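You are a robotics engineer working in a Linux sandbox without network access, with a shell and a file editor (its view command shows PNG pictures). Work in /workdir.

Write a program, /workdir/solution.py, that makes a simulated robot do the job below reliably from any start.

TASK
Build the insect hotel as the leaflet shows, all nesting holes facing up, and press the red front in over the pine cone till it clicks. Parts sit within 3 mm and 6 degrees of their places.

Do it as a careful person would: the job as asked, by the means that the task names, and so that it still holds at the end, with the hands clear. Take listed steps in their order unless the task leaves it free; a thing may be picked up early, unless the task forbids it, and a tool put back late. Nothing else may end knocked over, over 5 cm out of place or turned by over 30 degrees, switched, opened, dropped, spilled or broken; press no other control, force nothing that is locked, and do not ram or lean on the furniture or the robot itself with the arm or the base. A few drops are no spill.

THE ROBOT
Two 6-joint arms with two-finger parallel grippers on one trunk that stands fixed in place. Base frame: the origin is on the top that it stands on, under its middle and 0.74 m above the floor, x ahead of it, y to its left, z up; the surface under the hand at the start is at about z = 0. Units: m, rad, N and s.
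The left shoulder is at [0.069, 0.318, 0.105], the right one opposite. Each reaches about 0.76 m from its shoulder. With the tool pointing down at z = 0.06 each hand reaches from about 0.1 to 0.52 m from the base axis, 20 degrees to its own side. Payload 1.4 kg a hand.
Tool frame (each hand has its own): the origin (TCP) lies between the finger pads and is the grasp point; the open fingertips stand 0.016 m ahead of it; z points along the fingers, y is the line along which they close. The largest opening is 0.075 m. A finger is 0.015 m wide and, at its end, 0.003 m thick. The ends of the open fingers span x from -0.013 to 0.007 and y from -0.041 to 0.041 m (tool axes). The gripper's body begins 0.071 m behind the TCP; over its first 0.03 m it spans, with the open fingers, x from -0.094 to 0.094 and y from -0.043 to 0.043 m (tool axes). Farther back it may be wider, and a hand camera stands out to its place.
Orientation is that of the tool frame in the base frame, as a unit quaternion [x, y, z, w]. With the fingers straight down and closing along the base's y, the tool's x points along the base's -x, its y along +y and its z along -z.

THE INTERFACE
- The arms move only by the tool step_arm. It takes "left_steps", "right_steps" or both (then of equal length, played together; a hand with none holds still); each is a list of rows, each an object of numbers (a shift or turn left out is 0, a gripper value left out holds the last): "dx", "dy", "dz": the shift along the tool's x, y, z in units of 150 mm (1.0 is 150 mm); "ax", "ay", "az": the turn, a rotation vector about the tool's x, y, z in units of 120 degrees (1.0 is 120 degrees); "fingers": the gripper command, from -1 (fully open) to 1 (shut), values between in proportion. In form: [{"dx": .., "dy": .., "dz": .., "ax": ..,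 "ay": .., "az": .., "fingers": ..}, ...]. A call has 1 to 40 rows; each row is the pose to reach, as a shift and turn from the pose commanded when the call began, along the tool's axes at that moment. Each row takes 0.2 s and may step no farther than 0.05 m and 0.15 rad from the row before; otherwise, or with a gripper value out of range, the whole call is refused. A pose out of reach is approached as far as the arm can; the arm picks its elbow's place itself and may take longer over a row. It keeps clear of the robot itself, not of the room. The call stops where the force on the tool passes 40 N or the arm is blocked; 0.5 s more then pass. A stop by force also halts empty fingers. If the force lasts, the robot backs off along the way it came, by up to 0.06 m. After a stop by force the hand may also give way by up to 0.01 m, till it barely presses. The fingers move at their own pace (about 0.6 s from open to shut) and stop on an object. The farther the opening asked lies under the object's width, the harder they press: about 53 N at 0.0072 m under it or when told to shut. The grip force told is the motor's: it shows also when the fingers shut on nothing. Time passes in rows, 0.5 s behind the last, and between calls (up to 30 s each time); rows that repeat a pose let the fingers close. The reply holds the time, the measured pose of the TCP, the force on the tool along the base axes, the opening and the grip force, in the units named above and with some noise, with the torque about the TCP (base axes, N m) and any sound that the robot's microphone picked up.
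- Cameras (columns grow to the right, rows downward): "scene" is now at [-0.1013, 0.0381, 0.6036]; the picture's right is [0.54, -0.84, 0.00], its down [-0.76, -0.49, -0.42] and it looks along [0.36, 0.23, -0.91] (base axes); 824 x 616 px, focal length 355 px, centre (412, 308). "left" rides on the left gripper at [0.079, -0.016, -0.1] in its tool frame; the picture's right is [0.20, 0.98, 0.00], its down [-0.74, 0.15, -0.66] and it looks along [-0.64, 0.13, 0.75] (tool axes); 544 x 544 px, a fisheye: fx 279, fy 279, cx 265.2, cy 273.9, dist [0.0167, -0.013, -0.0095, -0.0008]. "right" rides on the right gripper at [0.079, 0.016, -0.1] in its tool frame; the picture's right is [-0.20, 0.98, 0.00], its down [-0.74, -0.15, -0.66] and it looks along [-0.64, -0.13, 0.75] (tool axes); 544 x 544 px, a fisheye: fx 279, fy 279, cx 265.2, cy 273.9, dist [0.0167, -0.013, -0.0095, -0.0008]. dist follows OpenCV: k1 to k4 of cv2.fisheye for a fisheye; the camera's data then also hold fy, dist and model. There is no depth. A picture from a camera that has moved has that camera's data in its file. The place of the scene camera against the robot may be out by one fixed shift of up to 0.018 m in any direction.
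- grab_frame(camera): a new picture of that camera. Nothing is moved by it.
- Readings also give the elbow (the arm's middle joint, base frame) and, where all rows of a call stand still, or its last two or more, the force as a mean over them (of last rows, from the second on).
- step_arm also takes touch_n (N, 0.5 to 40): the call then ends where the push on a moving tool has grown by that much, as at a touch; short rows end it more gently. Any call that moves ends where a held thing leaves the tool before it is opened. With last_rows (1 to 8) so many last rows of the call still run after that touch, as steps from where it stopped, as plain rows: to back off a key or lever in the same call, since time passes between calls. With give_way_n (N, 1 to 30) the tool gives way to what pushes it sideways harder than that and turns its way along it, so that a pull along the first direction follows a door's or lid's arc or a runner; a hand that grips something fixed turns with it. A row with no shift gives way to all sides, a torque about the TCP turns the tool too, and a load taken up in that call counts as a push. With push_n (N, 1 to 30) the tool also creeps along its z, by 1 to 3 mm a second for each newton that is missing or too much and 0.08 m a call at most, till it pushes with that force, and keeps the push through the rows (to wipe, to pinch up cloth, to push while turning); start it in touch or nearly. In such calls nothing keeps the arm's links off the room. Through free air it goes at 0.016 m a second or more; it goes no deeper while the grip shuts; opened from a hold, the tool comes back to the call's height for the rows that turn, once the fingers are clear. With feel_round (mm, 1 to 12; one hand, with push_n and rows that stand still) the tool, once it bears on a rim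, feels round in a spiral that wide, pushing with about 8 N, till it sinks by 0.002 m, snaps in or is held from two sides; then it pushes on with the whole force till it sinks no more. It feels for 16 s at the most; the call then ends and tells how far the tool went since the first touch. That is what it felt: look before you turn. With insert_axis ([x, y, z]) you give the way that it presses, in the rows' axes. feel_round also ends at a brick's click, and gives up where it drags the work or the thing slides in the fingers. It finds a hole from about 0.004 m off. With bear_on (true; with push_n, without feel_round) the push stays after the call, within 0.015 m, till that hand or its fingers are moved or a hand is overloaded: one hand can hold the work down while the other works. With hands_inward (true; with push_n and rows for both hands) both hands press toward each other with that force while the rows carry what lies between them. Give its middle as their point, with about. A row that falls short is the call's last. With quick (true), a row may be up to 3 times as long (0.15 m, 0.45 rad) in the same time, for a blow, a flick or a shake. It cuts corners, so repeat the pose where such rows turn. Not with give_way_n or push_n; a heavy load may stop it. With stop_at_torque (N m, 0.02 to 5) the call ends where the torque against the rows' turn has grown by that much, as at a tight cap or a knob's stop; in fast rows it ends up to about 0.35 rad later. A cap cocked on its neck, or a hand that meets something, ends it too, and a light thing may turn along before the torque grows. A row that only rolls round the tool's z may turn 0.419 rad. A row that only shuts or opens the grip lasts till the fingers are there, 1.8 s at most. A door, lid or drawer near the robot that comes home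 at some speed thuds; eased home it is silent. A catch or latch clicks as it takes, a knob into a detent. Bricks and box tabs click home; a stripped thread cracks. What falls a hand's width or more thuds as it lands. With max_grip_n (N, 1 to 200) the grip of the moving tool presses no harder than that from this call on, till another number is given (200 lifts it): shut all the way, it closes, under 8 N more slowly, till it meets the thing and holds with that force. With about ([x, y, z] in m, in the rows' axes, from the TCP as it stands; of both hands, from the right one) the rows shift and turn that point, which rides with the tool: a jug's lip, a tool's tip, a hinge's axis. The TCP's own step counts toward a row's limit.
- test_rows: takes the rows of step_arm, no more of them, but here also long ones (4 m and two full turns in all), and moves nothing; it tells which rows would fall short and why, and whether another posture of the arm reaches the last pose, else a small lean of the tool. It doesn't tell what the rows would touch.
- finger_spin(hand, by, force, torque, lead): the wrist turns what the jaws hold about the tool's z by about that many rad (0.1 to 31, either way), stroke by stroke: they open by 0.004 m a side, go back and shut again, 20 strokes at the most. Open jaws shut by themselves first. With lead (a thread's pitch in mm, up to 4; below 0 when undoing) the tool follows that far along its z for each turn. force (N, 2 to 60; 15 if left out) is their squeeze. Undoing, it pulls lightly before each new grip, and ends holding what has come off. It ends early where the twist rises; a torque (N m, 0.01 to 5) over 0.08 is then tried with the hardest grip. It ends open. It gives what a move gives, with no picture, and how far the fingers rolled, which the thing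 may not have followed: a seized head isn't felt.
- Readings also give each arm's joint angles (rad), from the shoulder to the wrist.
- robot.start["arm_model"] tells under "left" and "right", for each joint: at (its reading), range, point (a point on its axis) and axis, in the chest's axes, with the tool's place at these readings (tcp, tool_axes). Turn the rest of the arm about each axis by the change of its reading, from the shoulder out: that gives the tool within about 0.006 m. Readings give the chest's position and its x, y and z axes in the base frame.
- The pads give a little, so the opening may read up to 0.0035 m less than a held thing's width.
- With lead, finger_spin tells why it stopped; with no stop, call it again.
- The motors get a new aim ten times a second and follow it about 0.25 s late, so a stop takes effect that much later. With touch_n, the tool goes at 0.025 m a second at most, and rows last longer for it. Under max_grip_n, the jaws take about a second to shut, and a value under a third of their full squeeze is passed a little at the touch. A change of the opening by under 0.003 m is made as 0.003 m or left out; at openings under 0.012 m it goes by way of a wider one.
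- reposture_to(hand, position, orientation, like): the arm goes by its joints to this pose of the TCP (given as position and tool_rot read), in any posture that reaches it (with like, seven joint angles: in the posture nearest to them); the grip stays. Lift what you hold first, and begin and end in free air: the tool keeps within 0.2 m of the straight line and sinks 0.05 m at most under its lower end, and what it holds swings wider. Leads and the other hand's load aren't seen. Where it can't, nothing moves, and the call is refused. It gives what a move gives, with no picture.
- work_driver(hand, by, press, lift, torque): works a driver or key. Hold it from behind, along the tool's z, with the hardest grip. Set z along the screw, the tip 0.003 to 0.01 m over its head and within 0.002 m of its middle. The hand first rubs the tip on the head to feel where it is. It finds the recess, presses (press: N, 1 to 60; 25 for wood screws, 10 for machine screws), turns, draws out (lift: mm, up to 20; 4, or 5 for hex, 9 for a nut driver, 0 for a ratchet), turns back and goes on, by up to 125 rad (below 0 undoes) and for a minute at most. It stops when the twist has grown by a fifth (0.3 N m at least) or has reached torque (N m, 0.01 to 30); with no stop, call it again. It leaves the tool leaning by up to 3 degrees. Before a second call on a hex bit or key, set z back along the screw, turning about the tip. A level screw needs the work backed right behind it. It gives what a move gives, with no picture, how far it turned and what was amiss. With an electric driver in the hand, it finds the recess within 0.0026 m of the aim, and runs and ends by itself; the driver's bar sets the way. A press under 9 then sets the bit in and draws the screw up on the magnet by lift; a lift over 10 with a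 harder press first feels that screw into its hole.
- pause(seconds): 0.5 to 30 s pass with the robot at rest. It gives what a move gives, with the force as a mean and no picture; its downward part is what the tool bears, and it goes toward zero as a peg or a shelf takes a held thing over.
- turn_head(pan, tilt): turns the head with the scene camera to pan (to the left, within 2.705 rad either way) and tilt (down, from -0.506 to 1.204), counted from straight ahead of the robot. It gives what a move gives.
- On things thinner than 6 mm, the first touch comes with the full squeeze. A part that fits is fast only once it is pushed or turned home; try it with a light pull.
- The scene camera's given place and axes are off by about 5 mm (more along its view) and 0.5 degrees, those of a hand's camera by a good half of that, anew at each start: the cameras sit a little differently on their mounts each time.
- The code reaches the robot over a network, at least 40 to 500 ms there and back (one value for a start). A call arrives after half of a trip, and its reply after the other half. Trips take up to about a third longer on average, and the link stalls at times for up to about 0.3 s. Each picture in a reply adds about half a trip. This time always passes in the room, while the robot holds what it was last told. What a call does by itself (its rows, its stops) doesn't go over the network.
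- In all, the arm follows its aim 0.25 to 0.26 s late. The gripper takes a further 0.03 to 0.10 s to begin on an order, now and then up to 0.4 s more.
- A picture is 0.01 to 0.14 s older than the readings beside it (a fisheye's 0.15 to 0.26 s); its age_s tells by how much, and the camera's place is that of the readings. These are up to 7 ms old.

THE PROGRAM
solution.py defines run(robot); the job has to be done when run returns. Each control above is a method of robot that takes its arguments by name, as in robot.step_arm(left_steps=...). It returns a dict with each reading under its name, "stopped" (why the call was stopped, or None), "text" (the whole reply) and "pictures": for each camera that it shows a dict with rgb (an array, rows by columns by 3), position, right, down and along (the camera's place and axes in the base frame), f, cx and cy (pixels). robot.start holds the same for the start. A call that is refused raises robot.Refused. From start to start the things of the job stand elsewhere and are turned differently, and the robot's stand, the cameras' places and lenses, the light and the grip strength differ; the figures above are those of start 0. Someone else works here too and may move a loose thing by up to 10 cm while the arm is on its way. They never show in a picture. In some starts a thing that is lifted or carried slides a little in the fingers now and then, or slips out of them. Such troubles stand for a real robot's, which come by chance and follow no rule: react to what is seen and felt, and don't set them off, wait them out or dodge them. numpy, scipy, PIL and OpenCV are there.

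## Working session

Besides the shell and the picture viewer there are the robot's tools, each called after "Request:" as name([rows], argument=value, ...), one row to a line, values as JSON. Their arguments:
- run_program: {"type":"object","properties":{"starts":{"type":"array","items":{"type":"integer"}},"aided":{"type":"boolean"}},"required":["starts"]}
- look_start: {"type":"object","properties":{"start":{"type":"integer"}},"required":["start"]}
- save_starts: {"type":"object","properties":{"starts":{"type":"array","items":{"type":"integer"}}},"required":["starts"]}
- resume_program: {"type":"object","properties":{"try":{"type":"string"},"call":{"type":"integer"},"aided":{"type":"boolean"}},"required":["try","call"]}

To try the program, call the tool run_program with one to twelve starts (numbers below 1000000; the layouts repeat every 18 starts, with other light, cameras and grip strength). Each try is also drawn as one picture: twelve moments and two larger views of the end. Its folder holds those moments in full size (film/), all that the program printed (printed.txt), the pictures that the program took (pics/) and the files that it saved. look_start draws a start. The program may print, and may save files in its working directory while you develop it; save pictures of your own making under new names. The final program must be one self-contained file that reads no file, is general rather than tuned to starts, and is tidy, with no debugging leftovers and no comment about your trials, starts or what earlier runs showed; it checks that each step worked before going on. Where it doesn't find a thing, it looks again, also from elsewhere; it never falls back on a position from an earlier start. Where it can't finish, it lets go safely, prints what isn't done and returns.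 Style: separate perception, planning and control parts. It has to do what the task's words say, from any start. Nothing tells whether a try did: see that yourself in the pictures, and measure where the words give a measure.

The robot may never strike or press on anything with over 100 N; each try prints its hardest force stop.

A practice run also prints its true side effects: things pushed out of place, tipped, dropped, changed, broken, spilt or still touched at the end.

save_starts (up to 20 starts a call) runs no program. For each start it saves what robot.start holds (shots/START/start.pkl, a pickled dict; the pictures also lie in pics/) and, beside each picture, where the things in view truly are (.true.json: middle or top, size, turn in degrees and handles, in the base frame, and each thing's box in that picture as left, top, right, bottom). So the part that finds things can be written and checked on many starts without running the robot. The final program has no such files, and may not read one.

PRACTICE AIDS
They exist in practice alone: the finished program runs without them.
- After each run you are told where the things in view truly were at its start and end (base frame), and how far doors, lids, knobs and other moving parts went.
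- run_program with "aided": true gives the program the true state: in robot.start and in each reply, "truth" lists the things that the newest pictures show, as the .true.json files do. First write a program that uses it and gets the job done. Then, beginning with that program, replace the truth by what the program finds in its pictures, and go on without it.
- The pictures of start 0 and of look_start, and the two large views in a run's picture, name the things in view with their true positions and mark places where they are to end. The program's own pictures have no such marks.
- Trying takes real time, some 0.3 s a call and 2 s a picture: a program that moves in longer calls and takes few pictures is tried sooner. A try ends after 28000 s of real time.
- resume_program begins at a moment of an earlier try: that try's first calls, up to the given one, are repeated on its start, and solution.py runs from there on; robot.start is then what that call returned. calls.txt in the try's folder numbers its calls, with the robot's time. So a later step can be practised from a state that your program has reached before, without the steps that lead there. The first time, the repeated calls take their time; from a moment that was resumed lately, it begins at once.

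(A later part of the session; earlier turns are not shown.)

```bash
cd /workdir; cat src/f2_builder.py src/f1_workshop.py
```

```text
class Builder:
    """Takes the parts and puts them into the hotel."""

    def __init__(self, shop, lookout):
        self.shop, self.lookout, self.scene = shop, lookout, shop.scene
        self.goal = None

    def build(self):
        """Fills the seats in their order, trying anew after each mishap."""
        legs = collections.Counter()
        while self.scene.empty_seats():
            seat = self.scene.empty_seats()[0]
            legs[seat] += 1
            if legs[seat] > 18:
                raise Mishap(f"every try with the {seat.kind.name} went wrong")
            leg = self.plan(seat)
            try:
                self.pick(leg)
                if leg.station is None:
                    self.insert(leg, seat)
                else:
                    self.put_down(leg.arm, leg.station @ leg.symmetry)
            except Mishap as mishap:
                log("MISHAP", mishap)  # dev
                self.recover(leg.arm)
                if isinstance(mishap, Jam):
                    self.check_neighbours(seat)

    def plan(self, seat):
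        """The next leg toward filling the seat. Where there is none, it looks for the parts anew."""
        kind = seat.kind
        for _ in range(3):
            with contextlib.suppress(Mishap):
                if self.lookout.last_seen or not self.scene.loose(kind):
                    self.lookout.survey()
                leg = self.scene.loose(kind) and self.next_leg(seat)
                if leg:
                    log("LEG", leg.thing.kind.name, leg.arm.hand, leg.thing.pose, "grasp", leg.thing.pose @ leg.grasp, "to", leg.station)  # dev
                    return leg
            log("MISHAP no plan for", kind.name)  # dev
            for thing in self.scene.loose(kind):
                self.lookout.forget(thing)
        raise Mishap(f"no {kind.name} is to be found within reach")

    def next_leg(self, seat):
        strays = [thing for thing in self.scene.loose() if self.scene.is_at_the_hotel(thing)]
        for stray in strays:
            leg = stray.kind is not seat.kind and stray.troubles < 6 and self.planner(stray.kind).aside(stray, stray.position)
            if leg:
                return leg
        things = [stray for stray in strays if stray.kind is seat.kind][:1] or self.scene.loose(seat.kind)
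        leg = self.planner(seat.kind).toward(seat, things)
        unclear = [thing for thing in ([leg.thing] if leg else things) if not thing.ends_known]
        if unclear and self.lookout.find_ends(unclear[0]):
            return self.next_leg(seat)
        if unclear:
            leg = self.planner(seat.kind).aside(unclear[0], unclear[0].position)
        return leg or self.make_room(things)

    def planner(self, kind):
        return Planner(self.scene, self.shop.arms, self.shop.obstacles, kind)

    def make_room(self, things):
        """A leg that takes away the nearest neighbour of things that the hands can't get at, or None."""
        pairs = [(np.linalg.norm(other.position - thing.position), thing, other)
                 for thing, other in itertools.product(things, self.scene.loose()) if other is not thing]
        for distance, thing, other in sorted(pairs, key=lambda pair: pair[0]):
            leg = distance < Planner.ELBOW_ROOM and self.planner(other.kind).aside(other, thing.position)
            if leg:
                return leg
        return None

    def reachable(self, arm, tool, rises):
        """The first of the poses so much higher than this one that the arm reaches."""
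        for rise in rises:
            if arm.kinematics.margin(arm.model.angles(shift(z=rise) @ tool)) > 0.01:
                return shift(z=rise) @ tool
        raise Mishap("a pose is out of reach")

    def go_to(self, arm, tool, rises, opening=None):
        self.goal = tool
        self.shop.travel(arm, arm.model.angles(self.reachable(arm, tool, rises)), opening)

    def pick(self, leg):
        arm, thing = leg.arm, leg.thing
        thing.troubles += 1
        is_scoop = lower_finger(thing.pose @ leg.grasp) != 0
        opening = FULL_OPENING if is_scoop else leg.opening
        self.go_to(arm, hovering(scooping(thing.pose @ leg.grasp), thing.corners), (0.02, 0.01, 0), opening)
        self.lookout.look_closely(arm, thing)
        tool = scooping(thing.pose @ leg.grasp)
        hover = hovering(tool, thing.corners)
        arm.glide([hover], 6 * MM)
        arm.settle(hover, PINCH[:3, 3], 1.5 * MM)
        along_the_ground = [shift(*(-back * tool[:2, 2]), -2 * MM) @ tool for back in (16 * MM, 0)]
        arm.glide(along_the_ground if is_scoop else [tool], 5 * MM)
        log("at grasp", difference(arm.tool, tool)[:3] * 1e3, true_state(thing))  # dev
        if gap(arm.tool, tool)[0] > 9 * MM:
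            arm.glide([hover], 6 * MM)
            raise Mishap(f"the fingers don't get round the {thing.kind.name}")
        arm.shut(thing.kind.squeeze * (2 if is_scoop else 1))
        log("shut", arm.opening * 1e3, leg.width * 1e3, difference(arm.tool, tool) * 1e3)  # dev
        if not -5 * MM < arm.opening - leg.width < 3.5 * MM:
            arm.open(opening)
            arm.glide([hover], 6 * MM)
            self.lookout.forget(thing)
            raise Mishap(f"the fingers didn't close on the {thing.kind.name}")
        arm.held, arm.grip = thing, inverse(arm.tool) @ tool @ inverse(leg.grasp)
        arm.grip[1, 3] = inverse(leg.grasp)[1, 3]
        self.lift(arm)
        self.lookout.look_in_hand(arm, self.shop.hand_view(arm))

    def clearance(self, arm):
        """How far the load could sink before it touches something."""
        return self.shop.obstacles(arm, arm.held).headroom(apply(arm.tool @ arm.grip, arm.held.kind.shape.points), 1) + 4 * MM

    def lift(self, arm):
        """Raises the load straight up until it is clear of its neighbours."""
        rise = max(25 * MM, 12 * MM - self.clearance(arm))
        arm.glide([self.reachable(arm, arm.tool, np.linspace(rise, 0, 8))], 6 * MM)
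        self.check_hold(arm)

    def check_hold(self, arm):
        if arm.has_lost_its_load():
            thing, arm.held = arm.held, None
            thing.pose = arm.tool @ arm.grip
            self.lookout.forget(thing)
            raise Mishap(f"the {thing.kind.name} slipped out of the fingers")

    def carry(self, arm, pose):
        """Brings the load to this pose or a little below."""
        self.go_to(arm, pose @ inverse(arm.grip), (0, -0.005, -0.01))
        self.check_hold(arm)

    def put_down(self, arm, pose):
        """Lowers the load toward this pose until the ground holds it back, and lets it go."""
        thing = arm.held
        held = scooping(pose @ inverse(arm.grip)) @ arm.grip
        held[2, 3] += np.subtract(*apply(np.array([pose, held]), thing.kind.shape.corners)[..., 2].min(axis=1))
        self.carry(arm, shift(z=25 * MM) @ held)
        is_seen = self.lookout.look_in_hand(arm, self.shop.hand_view(arm))
        for height in MM * np.array([12, -4, -8, -12]):
            arm.glide([shift(z=height) @ held @ inverse(arm.grip)])
            if height < 0 and (arm.tool @ arm.grip)[2, 3] > held[2, 3] + height + 2.5 * MM:
                break
        self.check_hold(arm)
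        log("put down", difference(arm.tool @ arm.grip, pose) * 1e3)  # dev
        thing.pose, thing.troubles = pose, thing.troubles - 1
        self.let_go(arm, Planner.CLEARANCES[0])
        if not is_seen or thing.kind is CONE:
            self.lookout.forget(thing)

    def let_go(self, arm, clearance):
        hover, arm.held = hovering(arm.tool, arm.held.corners), None
        for opening in arm.opening + 2 * MM + np.unique([Planner.RELEASE, clearance]):
            arm.open(opening)
        arm.glide([self.reachable(arm, hover, rises) for rises in ((0, -0.005, -0.01), (0.02, 0.01, 0, -0.005, -0.01))], 5 * MM)

    def recover(self, arm):
        """After a mishap, notes where it happened and sets down what the hand holds."""
        with contextlib.suppress(Mishap):
            if arm.held:
                self.check_hold(arm)
            if not self.lookout.last_seen:
                arm.setbacks.append(self.goal)
        for _ in range(3):
            station = arm.held and self.planner(arm.held.kind).refuge(arm)
            try:
                if station is not None:
                    arm.held.troubles += 1
                    self.put_down(arm, station)
            except Mishap:
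                log("MISHAP in recovery", sys.exc_info()[1])  # dev
                arm.setbacks.append(self.goal)
        if arm.held:
            self.set_down_on_the_spot(arm)

    def set_down_on_the_spot(self, arm):
        with contextlib.suppress(Mishap):
            arm.glide([self.reachable(arm, arm.tool, np.linspace(-max(self.clearance(arm), 0), 0, 8))])
        arm.held.pose = arm.tool @ arm.grip
        self.lookout.forget(arm.held)
        with contextlib.suppress(Mishap):
            self.let_go(arm, Planner.RELEASE)

    def insert(self, leg, seat):
        arm, thing = leg.arm, leg.thing
        for _ in range(3):
            self.carry(arm, self.scene.hotel @ seat.above @ leg.symmetry)
            if not thing.kind.scaly:
                arm.shut()
            view = self.shop.hand_view(arm)
            if not self.lookout.look_in_hand(arm, view):
                raise Mishap(f"the {thing.kind.name} has shifted in the fingers")
            hotel, arm.sounds = self.lookout.look_at_hotel(view), ""
            if self.lead_in(arm, seat, hotel, leg.symmetry @ inverse(arm.grip)):
                if thing.kind is not FRONT or self.press_home(arm):
                    break
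            self.lift(arm)
        else:
            raise Jam(f"the {thing.kind.name} doesn't go in")
        thing.pose, thing.seat = self.scene.hotel @ seat.pose @ leg.symmetry, seat
        with contextlib.suppress(Mishap):
            self.let_go(arm, Planner.RELEASE)
        self.check_seat(thing, [self.shop.hand_view(arm)])

    def check_seat(self, thing, views):
        """Looks whether the part sits in its seat. If it sits badly and can be taken again, it counts as loose."""
        pose = self.lookout.look_into_hotel(thing, views)
        if pose is None:
            self.lookout.forget(thing)
            raise Mishap(f"the {thing.kind.name} isn't in its place")
        if not self.scene.sits_well(thing, pose) and thing.kind is not FRONT and thing.troubles < 5:
            thing.pose = pose
            if self.planner(thing.kind).toward(thing.seat, [thing]):
                thing.seat = None
                raise Mishap(f"the {thing.kind.name} sits badly")

    def check_neighbours(self, seat):
        """Looks whether a part beside this seat has shifted into the way."""
        neighbours, views = [thing for thing in self.scene.things if thing.seat and thing.kind in (TUBE, BLOCK, BUNDLE)
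                             and gap(thing.seat.pose, seat.pose)[0] < 42 * MM], []
        if neighbours:
            self.lookout.look_anew(neighbours[0].position, views)
        for thing in neighbours if views else ():
            with contextlib.suppress(Mishap):
                self.check_seat(thing, views)

    def lead_in(self, arm, seat, hotel, holding):
        """Takes the load along the seat's way and down. Tells whether it went in."""
        lead, way, home = (inverse(holding) @ seat.lead)[:3, 3], hotel @ seat.way @ holding, hotel @ seat.home @ holding
        frames = arm.model.frames(np.nan_to_num(arm.model.angles(self.scene.hotel @ seat.pose @ holding))[None])
        room = headroom(frames, arm.opening + 2 * MM + Planner.RELEASE, self.shop.obstacles(arm, arm.held))[0]
        if -room > seat.drop + 8 * MM and seat.hand is None:
            raise Mishap("the fingers have no room in the hotel")
        end = shift(z=np.clip(-room, -2 * MM, seat.drop)) @ home

        def has_reached(tool, or_under=-1.0):
            self.check_hold(arm)
            log("  reached", (apply(arm.tool, lead) - apply(hotel @ seat.pose @ holding, lead)) * 1e3, (apply(tool, lead) - apply(hotel @ seat.pose @ holding, lead)) * 1e3, difference(arm.tool, tool)[3:] * 1e3, arm.reply[arm.hand + "_wrist_force"])  # dev
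            return apply(arm.tool, lead)[2] < max(max(apply(tool, lead)[2], apply(home, lead)[2]) + 4.5 * MM, or_under)

        def is_over_its_place(tolerance):
            return np.linalg.norm((apply(arm.tool, lead) - apply(hotel @ seat.pose @ holding, lead))[:2]) < tolerance

        arm.glide(way[:1], 4 * MM)
        log("  start", (apply(arm.tool, lead) - apply(way[0], lead)) * 1e3, "room", room * 1e3)  # dev
        arm.settle(way[0], lead)
        if np.linalg.norm(apply(arm.tool, lead) - apply(way[0], lead)) > 5 * MM:
            return False
        for step in way[1:-1] if STEPWISE(seat) else []:  # dev
            arm.glide([step], 2.5 * MM)  # dev
            log("  step", (apply(arm.tool, lead) - apply(hotel @ seat.pose @ holding, lead)) * 1e3, (apply(step, lead) - apply(hotel @ seat.pose @ holding, lead)) * 1e3, difference(arm.tool, step)[3:] * 1e3)  # dev
            way = way[-2:]  # dev
        arm.glide(way[1:], 2.5 * MM)
        if not has_reached(way[-1], or_under=hotel[2, 3] + (RIM - 7) * MM):
            return False
        arm.glide([end], 4 * MM)
        for _ in range(3):
            if not has_reached(end) and is_over_its_place(9 * MM):
                self.jiggle(arm, end)
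        return has_reached(end) and is_over_its_place(5.5 * MM)

    def jiggle(self, arm, end):
        """Frees a load that has stuck on its way down: circles with a light push, then goes on."""
        height = arm.tool[2, 3] - end[2, 3]
        circle = [nudged(end, [7 * MM * np.cos(a), 7 * MM * np.sin(a), height - a * MM / 2, 0, 0, 0]) for a in range(13)]
        arm.glide(circle + [end], 4 * MM)

    def press_home(self, arm):
        """Presses the front down, harder each time, until it clicks. Tells whether it did."""
        angles, point = arm.angles, arm.grip[:3, 3]
        for force in (15, 24, 33, 40):
            if arm.has_heard_a_click():
                break
            arm.bear_down(angles, point, [(0, 0, -force)])
            log("  press", force, difference(arm.kinematics.tool(arm.angles), arm.kinematics.tool(angles)) * 1e3, arm.reply[arm.hand + "_wrist_force"])  # dev
        arm.bear_down(arm.angles, point, [(0, 0, 0)])
        return arm.has_heard_a_click()


def run(robot):
    shop = Workshop(robot)
    try:
        views = shop.get_ready()
        lookout = Lookout(shop)
        chosen_seats(shop)  # dev
        lookout.survey(views)
        Builder(shop, lookout).build()
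        for thing in lookout.misplaced_parts():
            log("MISPLACED", thing.kind.name)  # dev
            print(f"Not sure that it sits in its place: a {thing.kind.name}.")
    except (Mishap, robot.Refused) as trouble:
        log("GIVEN UP", trouble)  # dev
        seats = shop.scene.empty_seats() if shop.scene else SEATS
        print(f"Stopped: {trouble}. Not put in: {', '.join(seat.kind.name for seat in seats) or 'nothing'}.")
< truncated lines 300-335 >
... 0.1:
            self.travel(arm, arm.rest)

    def stand_back(self):
        for arm in self.arms * 2 if self.scene else ():
            with contextlib.suppress(Mishap, self.robot.Refused):
                self.park(arm)

    def get_ready(self):
        """Clears the view, finds the hotel and measures both arms against it. Returns the views taken."""
        for arm in self.arms:
            arm.swing([arm.aim - [0, 0.3, 0, 0, 0, 0], arm.rest], FULL_OPENING)
            arm.confirm_aim()
        for pan in (None, 0.0, 0.6, -0.6):
            if pan is not None:
                self.robot.turn_head(pan=pan, tilt=1.05)
            hotel = find_hotel(View(self.robot.grab_frame(camera="scene")["pictures"]["scene"]))
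            if hotel is not None:
                break
        else:
            raise Mishap("the hotel's frame isn't to be seen")
        self.scene = Scene(hotel)
        log("hotel", hotel)  # dev
        views = [view for arm in self.arms for view in self.calibrate(arm)]
        self.scene.robot = make_pose(np.mean([arm.model.errors[:3] for arm in self.arms], axis=0) * [1, 1, 0])
        return views

    def calibrate(self, arm):
        middle = apply(self.scene.hotel, [0.02, 0, 0.05])
        postures, eyes = viewpoints(arm, middle, (0.19, 0.27), self.obstacles(arm))
        chosen = spread_out(postures * [2, 1, 1, 1, 1.5, 0.7], np.argmax(eyes[:, 2] - 0.1 * np.abs(postures[:, 4:]).sum(axis=1)), 8)
        views = []
        for index in chosen[:1] + sorted(chosen[1:], key=lambda index: postures[index, 5]):
            self.travel(arm, postures[index])
            views.append(self.hand_view(arm))
            self.take_bearings(arm, views[-1], HOTEL_IN_JIG if arm.model.sightings else HOTEL, self.scene.hotel)
        if len(arm.model.sightings) < 4:
            raise Mishap(f"the {arm.hand} hand's camera doesn't find the hotel")
        arm.model.mount = find_mount(views[:4], arm.opening, arm.model.mount)
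        arm.model.solve()
        log("mount", arm.model.mount, arm.model.errors * 1e3)  # dev
        for view in views:
            view.pose = arm.model.camera(view.angles)
        return views

    def take_bearings(self, arm, view, shape, pose):
        """Lets the arm's calibration learn from where a shape of known pose shows in the view."""
        prior = carried(view.certainty, view.pose, pose)
        others = self.scene.shapes()[shape is not TRAY:]
        if len(arm.model.sightings) < 8:
            fit = search(shape, pose, [view], prior, others)
        else:
            fit = Fit(shape, pose, [view], prior, 12, others)
        log("bearings", arm.hand, fit.support, fit.count, difference(pose @ inverse(fit.pose) @ arm.tool, arm.tool) * 1e3)  # dev
        if fit.support > (0.4 if shape is TRAY else 0.55) and fit.count > 60:
            arm.model.learn(view.angles, pose @ inverse(fit.pose) @ view.pose, carried(fit.information, pose, view.pose))
            view.pose = arm.model.camera(view.angles)

    def hand_view(self, arm):
        view = View(arm.picture())
        view.angles = arm.angles
        view.pose, view.certainty = arm.model.camera(view.angles), arm.model.certainty(view.angles)
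        return self._prepared(view, arm.hand)

    def scene_view(self):
        view = self._prepared(View(self.robot.grab_frame(camera="scene")["pictures"]["scene"]), "scene")
        fit = search(HOTEL_IN_JIG, self.scene.jig, [view], spread(12 * MM, 0.01), tries=3)
        view.pose = self.scene.jig @ inverse(fit.pose) @ view.pose
        return view

    def _prepared(self, view, camera):
        view.blockers = [blocker for arm in self.arms for blocker in arm_blockers(arm, camera)]
        points = apply(self.scene.jig, grid((-0.2, 0.2), (-0.55, 0.55), 0.015))
        colours = table_colours(view, points[self.scene.off_the_mat(points) > 0.025])
        colours = self.table_colours[camera] = np.vstack([colours, self.table_colours.get(camera, view.white)])[:2000]
        view.white = white_of(colours)
        keep_view(view, camera)  # dev
        return view


class Lookout:
    """Looks for the parts and keeps the scene up to date."""

    def __init__(self, shop):
        self.shop, self.scene = shop, shop.scene
        self.last_seen = []

    def look_at(self, point, merit, distances=(0.22, 0.3), sights=AHEAD):
        """A list with the view of a point from the eye that has the most merit, or an empty one."""
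        options = []
        for arm in self.shop.arms:
            postures, eyes = viewpoints(arm, point, distances, self.shop.obstacles(arm), sights)
            merits = merit(eyes) - 0.05 * np.abs(postures[:, 4:]).sum(axis=1) - 0.02 * np.abs(postures - arm.angles).max(axis=1)
            options += [(merits[index], arm, postures[index]) for index in np.argsort(-merits)[:2]]
        for _, arm, posture in sorted(options, key=lambda option: -option[0]):
            with contextlib.suppress(Mishap):
                self.shop.travel(arm, posture)
                view = self.shop.hand_view(arm)
                self.shop.take_bearings(arm, view, TRAY, self.scene.jig)
                return [view]
        return []

    def look_anew(self, point, views):
        """Adds a view of the point from a side that the other views don't have."""
        sides = [unit(view.eye - point) for view in views
                 if np.linalg.norm(view.eye - point) < 0.35 and view.shows(point[None], self.scene.shapes()[:1]).all()]

        def novelty(eyes):
            sights = unit(eyes - point)
            return sights[:, 2] + 1.5 * np.min([np.linalg.norm(sights - side, axis=1) for side in sides] or 0, axis=0)

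        views += self.look_at(point, novelty)

    def survey(self, views=(), wanted=KINDS):
        """Looks for the missing parts: where they were last seen, all over the table, and at what seems doubtful."""
        for arm in self.shop.arms:
            self.shop.park(arm)
        views = [*views, self.shop.scene_view()]
        table = list(apply(self.scene.jig, [(x, y, 0.03) for y in (-0.45, -0.22, 0.22, 0.45) for x in (-0.12, 0.12)]))
        between = list(apply(self.scene.jig, [(0, 0.36, 0.03), (0.1, 0.33, 0.03), (-0.17, 0, 0.03), (0, -0.33, 0.03)]))
        doubtful = []
        for places in (self.last_seen * 3, doubtful, table, doubtful, between, doubtful):
            if places and any(self.scene.missing(kind) for kind in wanted):
                for place in places:
                    self.look_anew(place, views)
                finder = Finder(self.scene, views)
                doubtful[:] = [place for kind in KINDS if self.scene.missing(kind) for place in finder.find(kind)[:2] * 2]
                log("survey", len(views), "missing", [kind.name for kind in KINDS if self.scene.missing(kind)])  # dev
        self.last_seen = []
        for thing in self.scene.loose():
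            if thing.kind.marks and not thing.ends_known:
                thing.turn_right_way_round(views, self.scene.shapes(thing))
            log("  thing", thing.kind.name, thing.pose, thing.ends_known)  # dev

    def find_ends(self, thing):
        """Looks at a part from several sides until it is clear where its holes, key or tip are. Tells whether it is."""
        kind, others, views = thing.kind, self.scene.shapes(thing), []
        if kind is CONE:
            for _ in range(4):
                self.look_anew(thing.position, views)
            thing.pose, thing.ends_known = fit_cone(self.scene, thing.position, views, others).pose if views else thing.pose, True
            log("ends", kind.name, thing.pose, true_state(thing))  # dev
            return True
        poses = thing.pose @ kind.lookalikes
        spots, normals = apply(poses, kind.marks[1].mean(axis=0)[None])[:, 0], poses[:, :3, :3] @ kind.marked_face
        obstacles, verdicts = Obstacles(self.scene.bodies(thing)), np.zeros(len(poses))

        def frontal(eyes):
            sights = unit(eyes[:, None] - spots)
            lines = spots[:, None] + sights[:, :, None] * np.arange(0.01, 0.15, 0.004)[:, None]
            slants = np.sum(sights * normals, axis=2) * (obstacles.headroom(lines, 1) > 0) * (verdicts > -1)
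            clearness = slants.max(axis=1) * 0.5 / np.linalg.norm(eyes - thing.position, axis=1)
            return slants.max(axis=1) + clearness - 0.5 * sum(np.linalg.norm(eyes - view.eye, axis=1) < 0.05 for view in views)

        for lead in [1.0] * (len(poses) + 1) + [0.3]:
            views += self.look_at(thing.position, frontal, (0.18, 0.32), AHEAD + BESIDE_THE_FINGERS)
            verdicts = thing.turn_right_way_round(views, others, lead)
            log("ends", kind.name, thing.pose, verdicts)  # dev
            if thing.ends_known:
                return True
        return False

    def forget(self, thing):
        log("forget", thing.kind.name, thing.pose)  # dev
        self.scene.things.remove(thing)
        self.last_seen.append(np.append(thing.position[:2], 0.03))

    def notice_moves(self, view, seen):
        """Forgets the loose parts that are no longer in their places, as far as this view shows."""
        for thing in [thing for thing in self.scene.loose() if thing is not seen]:
            tints = tints_within(thing.kind, thing.pose, [view], self.scene.shapes(thing))
            near = view.fisheye is None or np.linalg.norm(view.eye - thing.position) < 0.3
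            if near and len(tints) > 15 and has_colour(tints, ANY_PART).mean() < 0.45:
                self.forget(thing)

    def look_closely(self, arm, thing):
        """Measures a part on the table from the hand that hovers over it."""
        view, kind, others = self.shop.hand_view(arm), thing.kind, self.scene.shapes(thing)
        edged, lean = [view.for_edges_of(kind)], 0.003 if kind.scaly else 0.015
        fit = Fit(kind.shape, thing.pose, edged, spread((3 * MM, 3 * MM, lean / 15), (lean, lean, 0.04)), 6, others)
        if fit.support < 0.6:
            fit = search(kind.shape, thing.pose, edged, spread((6 * MM, 6 * MM, lean / 15), (lean, lean, 0.1)), others, 3, 1500)
        solid = has_colour(tints_within(kind, fit.pose, [view], others), ANY_PART)
        log("closely", kind.name, fit.pose, fit.support, solid.mean(), difference(fit.pose, thing.pose) * 1e3, view.n)  # dev
        if fit.support > 0.45 and len(solid) and solid.mean() > 0.65:
            thing.pose = fit.pose
        else:
            self.forget(thing)
        self.notice_moves(view, thing)
        self.notice_moves(self.shop.scene_view(), thing)
        if self.last_seen:
            raise Mishap("a part isn't where it was")

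    def look_in_hand(self, arm, view):
        """Measures how the part sits between the fingers, unless its outline is too ragged. Tells whether all is well."""
        kind, tool = arm.held.kind, arm.tool
        if kind.scaly:
            return True
        pose, views, fit = tool @ arm.grip, [view], None
        for slide, sink, swing in ((2 * MM, 0.8 * MM, 0.05), (5 * MM, 4 * MM, 0.2), (8 * MM, 6 * MM, 0.6)):
            prior = carried(spread((slide, 0.6 * MM, sink), (0.012, swing, 0.012), tool), tool @ PINCH, pose)
            if fit is None:
                fit = Fit(kind.shape, pose, views, prior, 6)
            elif fit.support < kind.clarity:
                fit = max(fit, search(kind.shape, pose, views, prior), key=lambda other: other.support + swing / 4 * (other is fit))
        log("in hand", fit.support, fit.count, difference(inverse(tool) @ fit.pose, arm.grip) * 1e3, view.n)  # dev
        if fit.support > 0.4:
            arm.grip = inverse(tool) @ fit.pose
        arm.held.pose = tool @ arm.grip
        log("   ", true_state(arm.held))  # dev
        return fit.support > 0.4

    def look_at_hotel(self, view):
        """The hotel's pose as a hand finds it from where it is. It is loose in its jig, so the scene follows it."""
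        hotel, others = self.scene.hotel, self.scene.shapes()[1:]
        doubt = np.linalg.inv(carried(view.certainty, view.pose, hotel))
        slide = np.diag([2 * MM, MM, 0, 0, 0, 0.01]) ** 2
        fit = Fit(HOTEL, hotel, [view], np.linalg.inv(doubt + slide), 6, others)
        if fit.support < 0.6:
            fit = search(HOTEL, hotel, [view], np.linalg.inv(doubt + 25 * slide), others)
        log("hotel", fit.support, fit.count, difference(fit.pose, self.scene.jig) * 1e3, view.n)  # dev
        if fit.support < 0.4:
            raise Mishap("the hotel isn't where it was")
        self.scene.move_hotel(level_pose(*fit.pose[:2, 3], 0, yaw_of(fit.pose)))
        return fit.pose

    def look_into_hotel(self, thing, views):
        """The pose of a part that was put in, or None if it isn't there. While it seems amiss, more views are added."""
        kind = thing.kind
        for more in (False, True, True):
            if more:
                self.look_anew(apply(thing.pose, [0, 0, kind.top]), views)
            with contextlib.suppress(Mishap):
                found = self.look_at_hotel(views[-1])
                views[-1].in_hotel = inverse(found) @ views[-1].pose
            placed = [copy.copy(view) for view in views if view.in_hotel is not None]
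            for view in placed:
                view.pose = self.scene.hotel @ view.in_hotel
            edged, wanted, others = [view.for_edges_of(kind) for view in placed], thing.pose, self.scene.shapes(thing)
            lean = 0.005 if kind.scaly else 0.03
            fit = Fit(kind.shape, wanted, edged, spread((2 * MM, 2 * MM, lean / 15), lean), 6, others)
            if fit.support < 0.55 and edged:
                wider = search(kind.shape, wanted, edged, spread((5 * MM, 5 * MM, lean / 6), 3 * lean), others)
                fit = wider if wider.support > fit.support + 0.1 else fit
            log("SEATED", kind.name, fit.support, difference(fit.pose, wanted) * 1e3, true_state(thing), views[-1].n)  # dev
            holes = shows_marks(kind, fit.pose, placed, others) if kind.shape.on_hole.any() else 1
            log("  holes", holes)  # dev
            if fit.support > (0.45 if kind.scaly else 0.55) and holes >= 1 and self.scene.sits_well(thing, fit.pose):
                break
        if fit.support > 0.35:
            return fit.pose @ (UPSIDE_DOWN if holes <= -1 else UPRIGHT)
        is_in_shadow = kind.scaly and placed and looks_scaly(tints_within(kind, wanted, placed, others)).sum() > 4
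        return wanted if is_in_shadow else None

    def misplaced_parts(self):
        """A last look at the hotel: those of its visible parts that don't sit well."""
        views = []
        self.look_anew(apply(self.scene.hotel, [0.02, 0, 0.07]), views)
        hidden = (CONE, SHORT_DIVIDER, LONG_DIVIDER)
        things = [thing for thing in self.scene.things if views and thing.seat and thing.kind not in hidden]
        poses = [self.look_into_hotel(thing, views) for thing in things]
        return [thing for thing, pose in zip(things, poses) if pose is None or not self.scene.sits_well(thing, pose)]
```

```bash
cd /workdir; cat src/d2_planner.py src/e_control.py dev/hooks.py dev/x5.py
```

```text
def way_up(tools):
    """The direction nearest to straight up in which open fingers come off what lies between them."""
    closing = tools[..., :3, 1]
    return unit([0, 0, 1] - closing * closing[..., 2:])


def hovering(tools, corners):
    """The tool poses, drawn back along their way up till the fingertips are clear of a part with these corners."""
    up = way_up(tools)[..., None, :]
    height = np.sum(corners * up, axis=-1).max(axis=-1) - np.sum(apply(tools, FINGERTIPS) * up, axis=-1).min(axis=-1)
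    drawn = tools.copy()
    drawn[..., :3, 3] += up[..., 0, :] * (height[..., None] + 12 * MM)
    return drawn


SCOOPS = np.array([np.eye(4)] + [shift(0, 12 * MM * side, 10 * MM) @ turn(0, -25 * DEG * side)
                                 @ shift(0, -40 * MM * side, -16 * MM) for side in SIDES])


def lower_finger(tools):
    """The side (1 or -1) of the finger that is right under the other one, or 0."""
    return -(tools[..., 2, 1] / 0.9).astype(int)


def scooping(tools):
    """The tool poses for grasps that may be level, at the edge of a board that lies on its key.

    There the hand slants and opens fully, so that its lower finger goes under the edge and tips the board up.
    """
    return tools @ SCOOPS[lower_finger(tools)]


class Leg:
    """One carry: the arm takes the thing with `grasp` (the tool in the thing's axes), opened to `opening`.

    It brings it to the pose `station` on the table, or else into its seat; either turned by `symmetry`.
    """

    def __init__(self, thing, arm, grasp, width, opening, station, symmetry):
        self.thing, self.arm, self.grasp, self.width, self.opening = thing, arm, grasp, width, opening
        self.station, self.symmetry = station, symmetry


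class Planner:
    """Chooses part, arm and grasp, by way of stations on the table where no one grasp does it all.

    Its cost tables have the axes arm, pose, symmetry and grasp.
    """

    CLEARANCES, RELEASE, ELBOW_ROOM, REGRASP = (18 * MM, 8 * MM), 6 * MM, 0.16, 2.5

    def __init__(self, scene, arms, obstacles, kind):
        self.scene, self.arms, self.obstacles, self.kind = scene, arms, obstacles, kind

    def _costs(self, arm, poses, tools, openings, obstacles, seat=None):
        """What it costs the arm to hold the part in each pose with that tool pose, and to open the fingers there."""
        way = [tools, hovering(tools, apply(poses, self.kind.shape.corners))]
        if seat:
            way += [self.scene.hotel @ step @ inverse(poses[0]) @ tools for step in (seat.above, seat.way[-1])]
        postures = np.array([arm.model.angles(step, 2) for step in way])
        margin, ease = arm.kinematics.margin(postures).min(axis=0), leeway(arm, postures).min(axis=0)
        frames = arm.model.frames(np.nan_to_num(postures[0]))
        drop = np.maximum(-headroom(frames, openings, obstacles), 0)
        if seat and seat.hand is not None:
            drop = np.where(gap(tools, self.scene.hotel @ seat.hand)[1] < 3 * DEG, 0.0, 1.0)
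        crowding = np.clip((-headroom(frames, openings, obstacles, True) - drop) / (10 * MM), 0, 1)
        costs = np.maximum(1 - ease / 0.25, 0) ** 2 + np.maximum(0.04 - ease, 0) / 0.025 + 6 * (ease < 0)
        costs += drop / (15 * MM if seat else 0.6 * MM) + 0.5 * crowding
        costs += 1 + tools[:, 2, 2] + 3 * np.abs(tools[:, 2, 1])
        if seat and self.kind is FRONT:
            costs += np.linalg.norm(frames[:, 3:5, :2, 3] - tools[:, None, :2, 3], axis=2).sum(axis=1) / 0.1
        if seat and self.kind in (BOARD, BLOCK):
            costs += 1.5 * self.REGRASP * (tools[:, 2, 2] > -np.cos(36 * DEG))
        for setback in arm.setbacks:
            distance = np.linalg.norm(tools[:, :2, 3] - setback[:2, 3], axis=1)
            costs += 2 * np.exp(-(distance / 0.025) ** 2 - (gap(tools, setback)[1] / 0.35) ** 2)
        return np.where((margin > 0.04) & (ease > -0.12) & (drop <= (seat.drop if seat else 3 * MM)), costs, np.inf)

    def _table(self, poses, clearance, without=None, seat=None):
        """The costs of all grasps of the part in these poses, with the fingers opened by so much."""
        kind = self.kind
        tools = poses[:, None, None] @ (kind.symmetries[:, None] @ kind.grasps)
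        costs = np.full((len(self.arms), *tools.shape[:3]), np.inf)
        scoops = (lower_finger(tools) != 0) & kind.at_thin_edge
        tools[scoops] = scooping(tools[scoops])
        for arm, table in zip(self.arms, costs):
            chosen = np.argwhere((tools[..., 2, 2] < -0.3) & (scoops | (np.abs(tools[..., 2, 1]) < 0.55)))
            chosen = chosen[arm.kinematics.margin(arm.kinematics.angles(tools[tuple(chosen.T)])) > -0.03]
            obstacles = self.obstacles(arm, without)
            for first in range(0, len(chosen), 1000):
                index = pose, _, grasp = tuple(chosen[first:first + 1000].T)
                openings = np.where(scoops[index], FULL_OPENING, np.minimum(kind.widths[grasp] + clearance, FULL_OPENING))
                table[index] = self._costs(arm, poses[pose], tools[index], openings, obstacles, seat)
        return costs

    def _stations(self, without=None):
        """Poses in which the part can be put down on free and even ground."""
        kind, obstacles = self.kind, Obstacles(self.scene.bodies(without))
        places = apply(self.scene.jig, grid((-0.2, 0.2), (-0.545, 0.5), 0.015))
        places[:, 2] = self.scene.ground(places)
        reach = np.min([np.linalg.norm(places[:, :2] - arm.kinematics.base[:2], axis=1) for arm in self.arms], axis=0)
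        places = places[(reach > 0.17) & (reach < 0.42) & (places[:, 2] < (MAT_TOP + 1) * MM)]
        stations = []
        for rest in kind.rests:
            turns = len(kind.symmetries) if rest is UPRIGHT else 1
            for yaw in np.arange(0, 360 / turns, 30) * DEG:
                pose = shift(z=-apply(rest, kind.shape.corners)[:, 2].min()) @ turn(2, yaw) @ rest
                footprint = places[:, None] + apply(pose, kind.inside) * 1.15
                free = places[(obstacles.height(footprint, 3).max(axis=1) < places[:, 2] + 2 * MM)
                              & (np.abs(self.scene.off_the_mat(footprint)).min(axis=1) > 10 * MM)
                              & (np.ptp(self.scene.ground(footprint), axis=1) == 0)]
                if len(free):
                    middle = np.linalg.norm(free - [0.2, 0, 0], axis=1).argmin()
                    stations += [make_pose(place) @ pose for place in free[spread_out(free, middle, 40 if turns > 2 else 14)]]
        return np.reshape(stations, (-1, 4, 4))

    def _best_leg(self, things, targets, stations):
        """The cheapest leg and its cost, given the cost table of the places to go to: the seat, then the stations."""
        best, least = None, np.inf
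        onward = targets.min(axis=(1, 2))[:, None, None] + self.kind.grasp_costs
        for thing, (narrow, clearance) in itertools.product(things, enumerate(self.CLEARANCES)):
            costs = self._table(thing.pose[None], clearance, thing) + onward + 0.7 * narrow + thing.troubles
            if costs.min() < least:
                least = costs.min()
                arm, _, symmetry, grasp = np.unravel_index(costs.argmin(), costs.shape)
                target, turned = np.unravel_index(targets[arm, ..., grasp].argmin(), targets.shape[1:3])
                symmetry, width = self.kind.symmetries[symmetry], self.kind.widths[grasp]
                best = Leg(thing, self.arms[arm], symmetry @ self.kind.grasps[grasp], width, min(width + clearance, FULL_OPENING),
                           stations[target - 1] if target else None, self.kind.symmetries[turned] @ inverse(symmetry))
        return best, least

    def toward(self, seat, things):
        """The first leg of the best way to get one of these things into the seat, or None."""
        only = things[0] if len(things) == 1 else None
        targets = into_seat = self._table((self.scene.hotel @ seat.pose)[None], self.RELEASE, only, seat)
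        leg, cost = self._best_leg(things, into_seat, None)
        if cost > self.REGRASP + 1:
            stations = self._stations()
            at_stations = self._table(stations, self.CLEARANCES[0])
            for _ in range(4):
                onward = at_stations + targets.min(axis=(1, 2))[:, None, None] + self.kind.grasp_costs
                targets = np.hstack([into_seat, at_stations + onward.min(axis=(0, 2, 3))[:, None, None] + self.REGRASP])
            leg, cost = self._best_leg(things, targets, stations)
        log("plan", self.kind.name, cost, into_seat.min(axis=(1, 2, 3)))  # dev
        return leg

    def aside(self, thing, place):
        """A leg that only takes this part well away from a place, or None."""
        stations = self._stations()
        stations = stations[np.linalg.norm(stations[:, :3, 3] - place, axis=1) > self.ELBOW_ROOM]
        costs = self._table(np.array([thing.pose, *stations]), self.CLEARANCES[0])
        costs[:, 0] = np.inf
        costs[:, 1:] += self.REGRASP * (1 - stations[:, 2, 2, None, None])
        return self._best_leg([thing], costs, stations)[0]

    def refuge(self, arm):
        """A station at which the arm can put down what it holds, or None."""
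        poses = (self._stations(arm.held)[:, None] @ self.kind.symmetries).reshape(-1, 4, 4)
        poses = poses[(poses @ inverse(arm.grip))[:, 2, 2] < -0.3]
        opening = min(arm.opening + self.CLEARANCES[0], FULL_OPENING)
        costs = self._costs(arm, poses, poses @ inverse(arm.grip), opening, self.obstacles(arm, arm.held))
        return poses[costs.argmin()] if np.isfinite(costs).any() else None


# =============================================================================
# Control
# =============================================================================

class Arm:
    """One arm: its readings, its moves and what it holds (`held`, at the pose `grip` in the tool's axes).

    `setbacks` are tool poses at which something went wrong for it.
    """

    STIFFNESS = np.array([80.0, 80.0, 80.0, 10.0, 10.0, 10.0])
    FRICTION = np.array([3.0, 4.5, 4.0, 4.0, 4.5, 4.0]) / 1000

    def __init__(self, robot, hand):
        self.robot, self.hand, self.reply = robot, hand, robot.start
        self.kinematics = Kinematics(hand, robot.start)
        self.model = Calibration(self.kinematics, inverse(self.reading) @ View(self.picture()).pose)
        self.rest = np.array([1.3 if hand == "left" else -1.3, -0.1, 0, -0.15, 0, 0])
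        self.aim, self.aim_is_known = self.angles, False
        self.trim, self.drag = np.zeros(6), np.zeros(6)
        self.held = self.grip = None
        self.span, self.sounds, self.setbacks = 0.0, "", []

    @property
    def reading(self):
        return make_pose(self.reply[self.hand + "_position"],
                         Rotation.from_quat(self.reply[self.hand + "_tool_rot"]).as_matrix())

    @property
    def angles(self):
        return self.kinematics.angles(self.reading)

    @property
    def tool(self):
        return self.model.tool(self.angles)

    @property
    def opening(self):
        return self.reply[self.hand + "_width"]

    def has_heard_a_click(self):
        return "snap" in self.sounds or "click" in self.sounds

    def has_lost_its_load(self):
        if self.reply["stopped"]:
            self.reply = self.robot.pause(seconds=1.0)
        return self.opening < self.span - 4.5 * MM

    def picture(self):
        return self.robot.grab_frame(camera=self.hand)["pictures"][self.hand]

    def _play(self, postures, opening=None, **options):
        """Commands one posture a row. Tells whether the robot went through all of them."""
        postures = np.clip(postures, self.kinematics.limits[0] + 0.01, self.kinematics.limits[1] - 0.01)
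        for first in range(0, len(postures), 40):
            part = postures[first:first + 40]
            changes = difference(inverse(self.kinematics.tool(self.aim)) @ self.kinematics.tool(part), np.eye(4))
            rows = [dict(zip(("dx", "dy", "dz", "ax", "ay", "az"), row))
                    for row in (changes / np.repeat([0.15, 120 * DEG], 3)).tolist()]
            if opening is not None:
                rows[0]["fingers"] = float(np.clip(1 - 2 * opening / FULL_OPENING, -1, 1))
            self.reply = self.robot.step_arm(**{self.hand + "_steps": rows}, **options)
            self.aim = part[-1]
            self.sounds += str(self.reply.get("heard") or "")
            trace_call(self, len(rows))  # dev
            if self.reply["stopped"] or any("out of reach" in key for key in self.reply):
                self.aim, self.aim_is_known, self.drag = self.angles, False, np.zeros(6)
                return False
        return True

    def confirm_aim(self):
        """After a stop the commanded pose is only roughly known: sets it anew. For free air only."""
        if not self.aim_is_known:
            pose = self.kinematics.tool(self.aim)
            with contextlib.suppress(self.robot.Refused):
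                self.reply = self.robot.reposture_to(
                    hand=self.hand, position=pose[:3, 3].tolist(), like=self.reply[self.hand + "_joint angles"],
                    orientation=Rotation.from_matrix(pose[:3, :3]).as_quat().tolist())
                self.aim_is_known = True

    def exertion(self, angles, point, force):
        """How far beyond these angles the soft joints must be commanded to exert the force at the point."""
        return self.kinematics.torques(angles, point, force) / self.STIFFNESS

    def _sag(self, angles):
        if not self.held:
            return np.zeros(6)
        return self.exertion(angles, (self.kinematics.tool(angles) @ self.grip)[:3, 3], [0, 0, self.held.kind.weight])

    def swing(self, postures, opening=None):
        """Goes from posture to posture, easing in and out at each; briskly if the hand is empty."""
        self.trim, self.drag = np.zeros(6), np.zeros(6)
        rows = [self.aim]
        for posture in postures:
            start, end = rows[-1], posture + self._sag(posture)
            tools = self.kinematics.tool(np.linspace(start, end, 21))
            distance, angle = gap(tools[1:], tools[:-1])
            count = 2 + int(20 * np.pi / 2 * max(distance.max() / (0.024 if self.held else 0.045), angle.max() / 0.14))
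            rows += [start + (end - start) * (1 - np.cos(np.pi * (row + 1) / count)) / 2 for row in range(count)]
        return self._play(np.array(rows[1:] + rows[-1:]), opening)

    def glide(self, tools, pace=3 * MM, opening=None):
        """Takes the tool slowly along straight lines through these true poses, by `pace` a row.

        Each joint is commanded ahead by as much as its friction holds it back.
        """
        postures = [self.aim - self.trim - self._sag(self.aim) - self.FRICTION * self.drag]
        for tool in tools:
            if self.kinematics.margin(self.model.angles(tool)) < -0.02:
                raise Mishap("a pose is out of reach")
            start = self.model.tool(postures[-1])
            distance, angle = gap(tool, start)
            count = 1 + int(max(distance, 0.08 * angle) / pace)
            postures += list(self.model.angles(nudged(start, np.outer(np.arange(1, count + 1) / count, difference(tool, start)))))
        rows = []
        for before, posture in zip(postures, postures[1:]):
            self.drag = np.clip(self.drag + (posture - before) / 0.003, -1, 1)
            rows.append(posture + self.trim + self._sag(posture) + self.FRICTION * self.drag)
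        return self._play(np.array(rows + rows[-1:]), opening)

    def settle(self, tool, point, tolerance=2 * MM):
        """Corrects the command until a point (in the tool's axes) is within tolerance of where this pose puts it."""
        wanted = self.model.angles(tool)
        for _ in range(3):
            if np.linalg.norm(apply(self.tool, point) - apply(tool, point)) < tolerance:
                return
            correction = np.clip(0.6 * (wanted - self.angles), -0.02, 0.02)
            self.trim = self.trim + correction
            self._play(np.array([self.aim + correction] * 2))

    def open(self, opening):
        self._play(np.array([self.aim] * 3), opening)

    def shut(self, squeeze=200):
        self._play(np.array([self.aim] * 4), 0.0, max_grip_n=squeeze)
        self.span = self.opening

    def bear_down(self, angles, point, forces):
        """From these angles pushes the point (in the tool's axes) with each force in turn, without leaning the tool."""
        point = apply(self.kinematics.tool(angles), point)
        rows = [self.aim]
        for force in forces:
            end = angles + self.exertion(angles, point, force)
            rows += list(np.linspace(rows[-1], end, 2 + int(np.abs(end - rows[-1]).max() / 0.025))[1:])
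        return self._play(np.array(rows[1:] + rows[-1:]))

import pickle,time,os,traceback,sys
_T0=time.time(); _S=dict(calls=0,views=[],truth={},last=None,n=0)
def _fmt(a):
    if isinstance(a,np.ndarray) and a.shape==(4,4):
        z=a[:3,2]; return '<%.1f %.1f %.1f yaw%.1f lean%.1f,%.1f%s>'%(*(a[:3,3]*1e3),np.degrees(yaw_of(a)),*np.degrees(np.arcsin(np.clip(z[:2],-1,1))),'' if z[2]>.3 else ' LYING' if z[2]>-.3 else ' DOWN')
    if isinstance(a,np.ndarray): return '['+' '.join(('%.1f' if abs(a).max(initial=0)>3.2 else '%.2f')%x for x in a.ravel())+']'
    return '%.3g'%a if isinstance(a,(float,np.floating)) else str(a)
def log(*a):
    with open('log.txt','a') as f: print('%4d %4.0f'%(_S['calls'],time.time()-_T0),*map(_fmt,a),file=f)
def trace_call(arm,n):
    r=arm.reply; x=[f'{k}: {v}' for k,v in r.items() if v and not k.startswith(('left_','right_','left joints','right joints','chest','head','time','text','truth','pictures','stops so far','stopped in'))]
    if x: log('  !',arm.hand,n,*x)
def keep_view(view,cam):
    view.n=_S['n']; _S['n']+=1; view.cam=cam; view.truth=_S['last'].get('truth'); view.call=_S['calls']; _S['views'].append(view); flush_views(18 if view.n<19 else 1)
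def flush_views(keep=0):
    os.makedirs('views',exist_ok=True)
    while len(_S['views'])>keep:
        v=_S['views'].pop(0); d=dict(v.__dict__); d['blockers']=[([s.corners for s in b[0].solids],b[1],b[2]) for b in v.blockers]; d['rgb']=cv2.imencode('.png',v.rgb)[1]; pickle.dump(d,open('views/%03d.pkl'%v.n,'wb'))
class _Rec:
    def __init__(s,r): s.r=r; s.start=r.start; s.Refused=r.Refused
    def __getattr__(s,n):
        def f(**k):
            _S['calls']+=1; r=getattr(s.r,n)(**k); _S['last']=r; return r
        return f
_run=run
def run(robot):
    try: _run(_Rec(robot))
    except BaseException: log(traceback.format_exc()); raise
    finally:
        import resource; flush_views(); log('end cpu',time.process_time(),'MB',resource.getrusage(0).ru_maxrss//1024)
_START=int(os.getcwd().split('start')[-1]) if 'start' in os.getcwd() else 0
_OFF={0:(.35,.25),1:(.4,.2),7:(.4,.2),13:(.4,.2),4:(.4,.1),8:(.4,.1),11:(.4,.1),12:(.4,.1),16:(.4,-.05),10:(.4,-.1),6:(.4,-.2)}.get(_START%18,(.4,0))
PICK={}
def chosen_seats(shop):
    _S['shop']=shop; e=shop.scene.empty_seats; shop.scene.empty_seats=lambda:[s for s in e() if SEATS.index(s) in PICK.get(_START,range(99))]
def true_state(thing):
    T=_S['last'].get('truth') or []; sc=_S['shop'].scene; k=thing.kind
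    H=shift(_OFF[0]-.105,_OFF[1]+.02); mid=(k.shape.corners.min(0)+k.shape.corners.max(0))/2
    p=apply(H@inverse(sc.jig)@thing.pose,mid); c=[t for t in T if t['name']==k.name or k is FRONT and t['name']=='gable front']
    if not c: return ''
    b=min(c,key=lambda t:np.linalg.norm(t['centre']-p)); h=[t for t in T if t['name']=='insect hotel case']
    return 'TRUE-believed %s tilt %s %s'%(_fmt((b['centre']-p)*1e3),b['tilt'],h and (_fmt((h[0]['centre']-H[:3,3])*1e3),h[0].get('turn',h[0].get('yaw'))))
def STEPWISE(seat): return False
PICK={_START:[0,1,15,16] if _START%2 else [15,17,18]}
_B={CONE:2,BOARD:3,SHORT_DIVIDER:1,LONG_DIVIDER:1,FRONT:1,BUNDLE:1}
_R=np.random.default_rng(_START)
_swing,_play=Arm.swing,Arm._play
def swing(self,postures,opening=None):
    if not self.held or not _B.get(self.held.kind) or _S.get('skip',0)>0 and _S.get('kind') is self.held.kind:
        if self.held: _S['skip']=_S.get('skip',0)-1
        return _swing(self,postures,opening)
    _B[self.held.kind]-=1; _S['skip']=1; _S['kind']=self.held.kind
    def play(rows,opening=None):
        k=_R.integers(3,max(4,int(len(rows)*.7))); _play(self,rows[:k]); _play(self,rows[k:k+3],min(self.opening+.025,.075)); _play(self,rows[[k+2]*4],0.0)
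        log('DROPPED',self.held.kind.name,self.tool@self.grip); return False
    self._play=play; _swing(self,postures); del self._play
    return False
Arm.swing=swing
_build=Builder.build
def build(self):
    while True:
        try: return _build(self)
        except Mishap as m:
            log('GIVEN UP',m); PICK[_START].pop(0)
Builder.build=build
```

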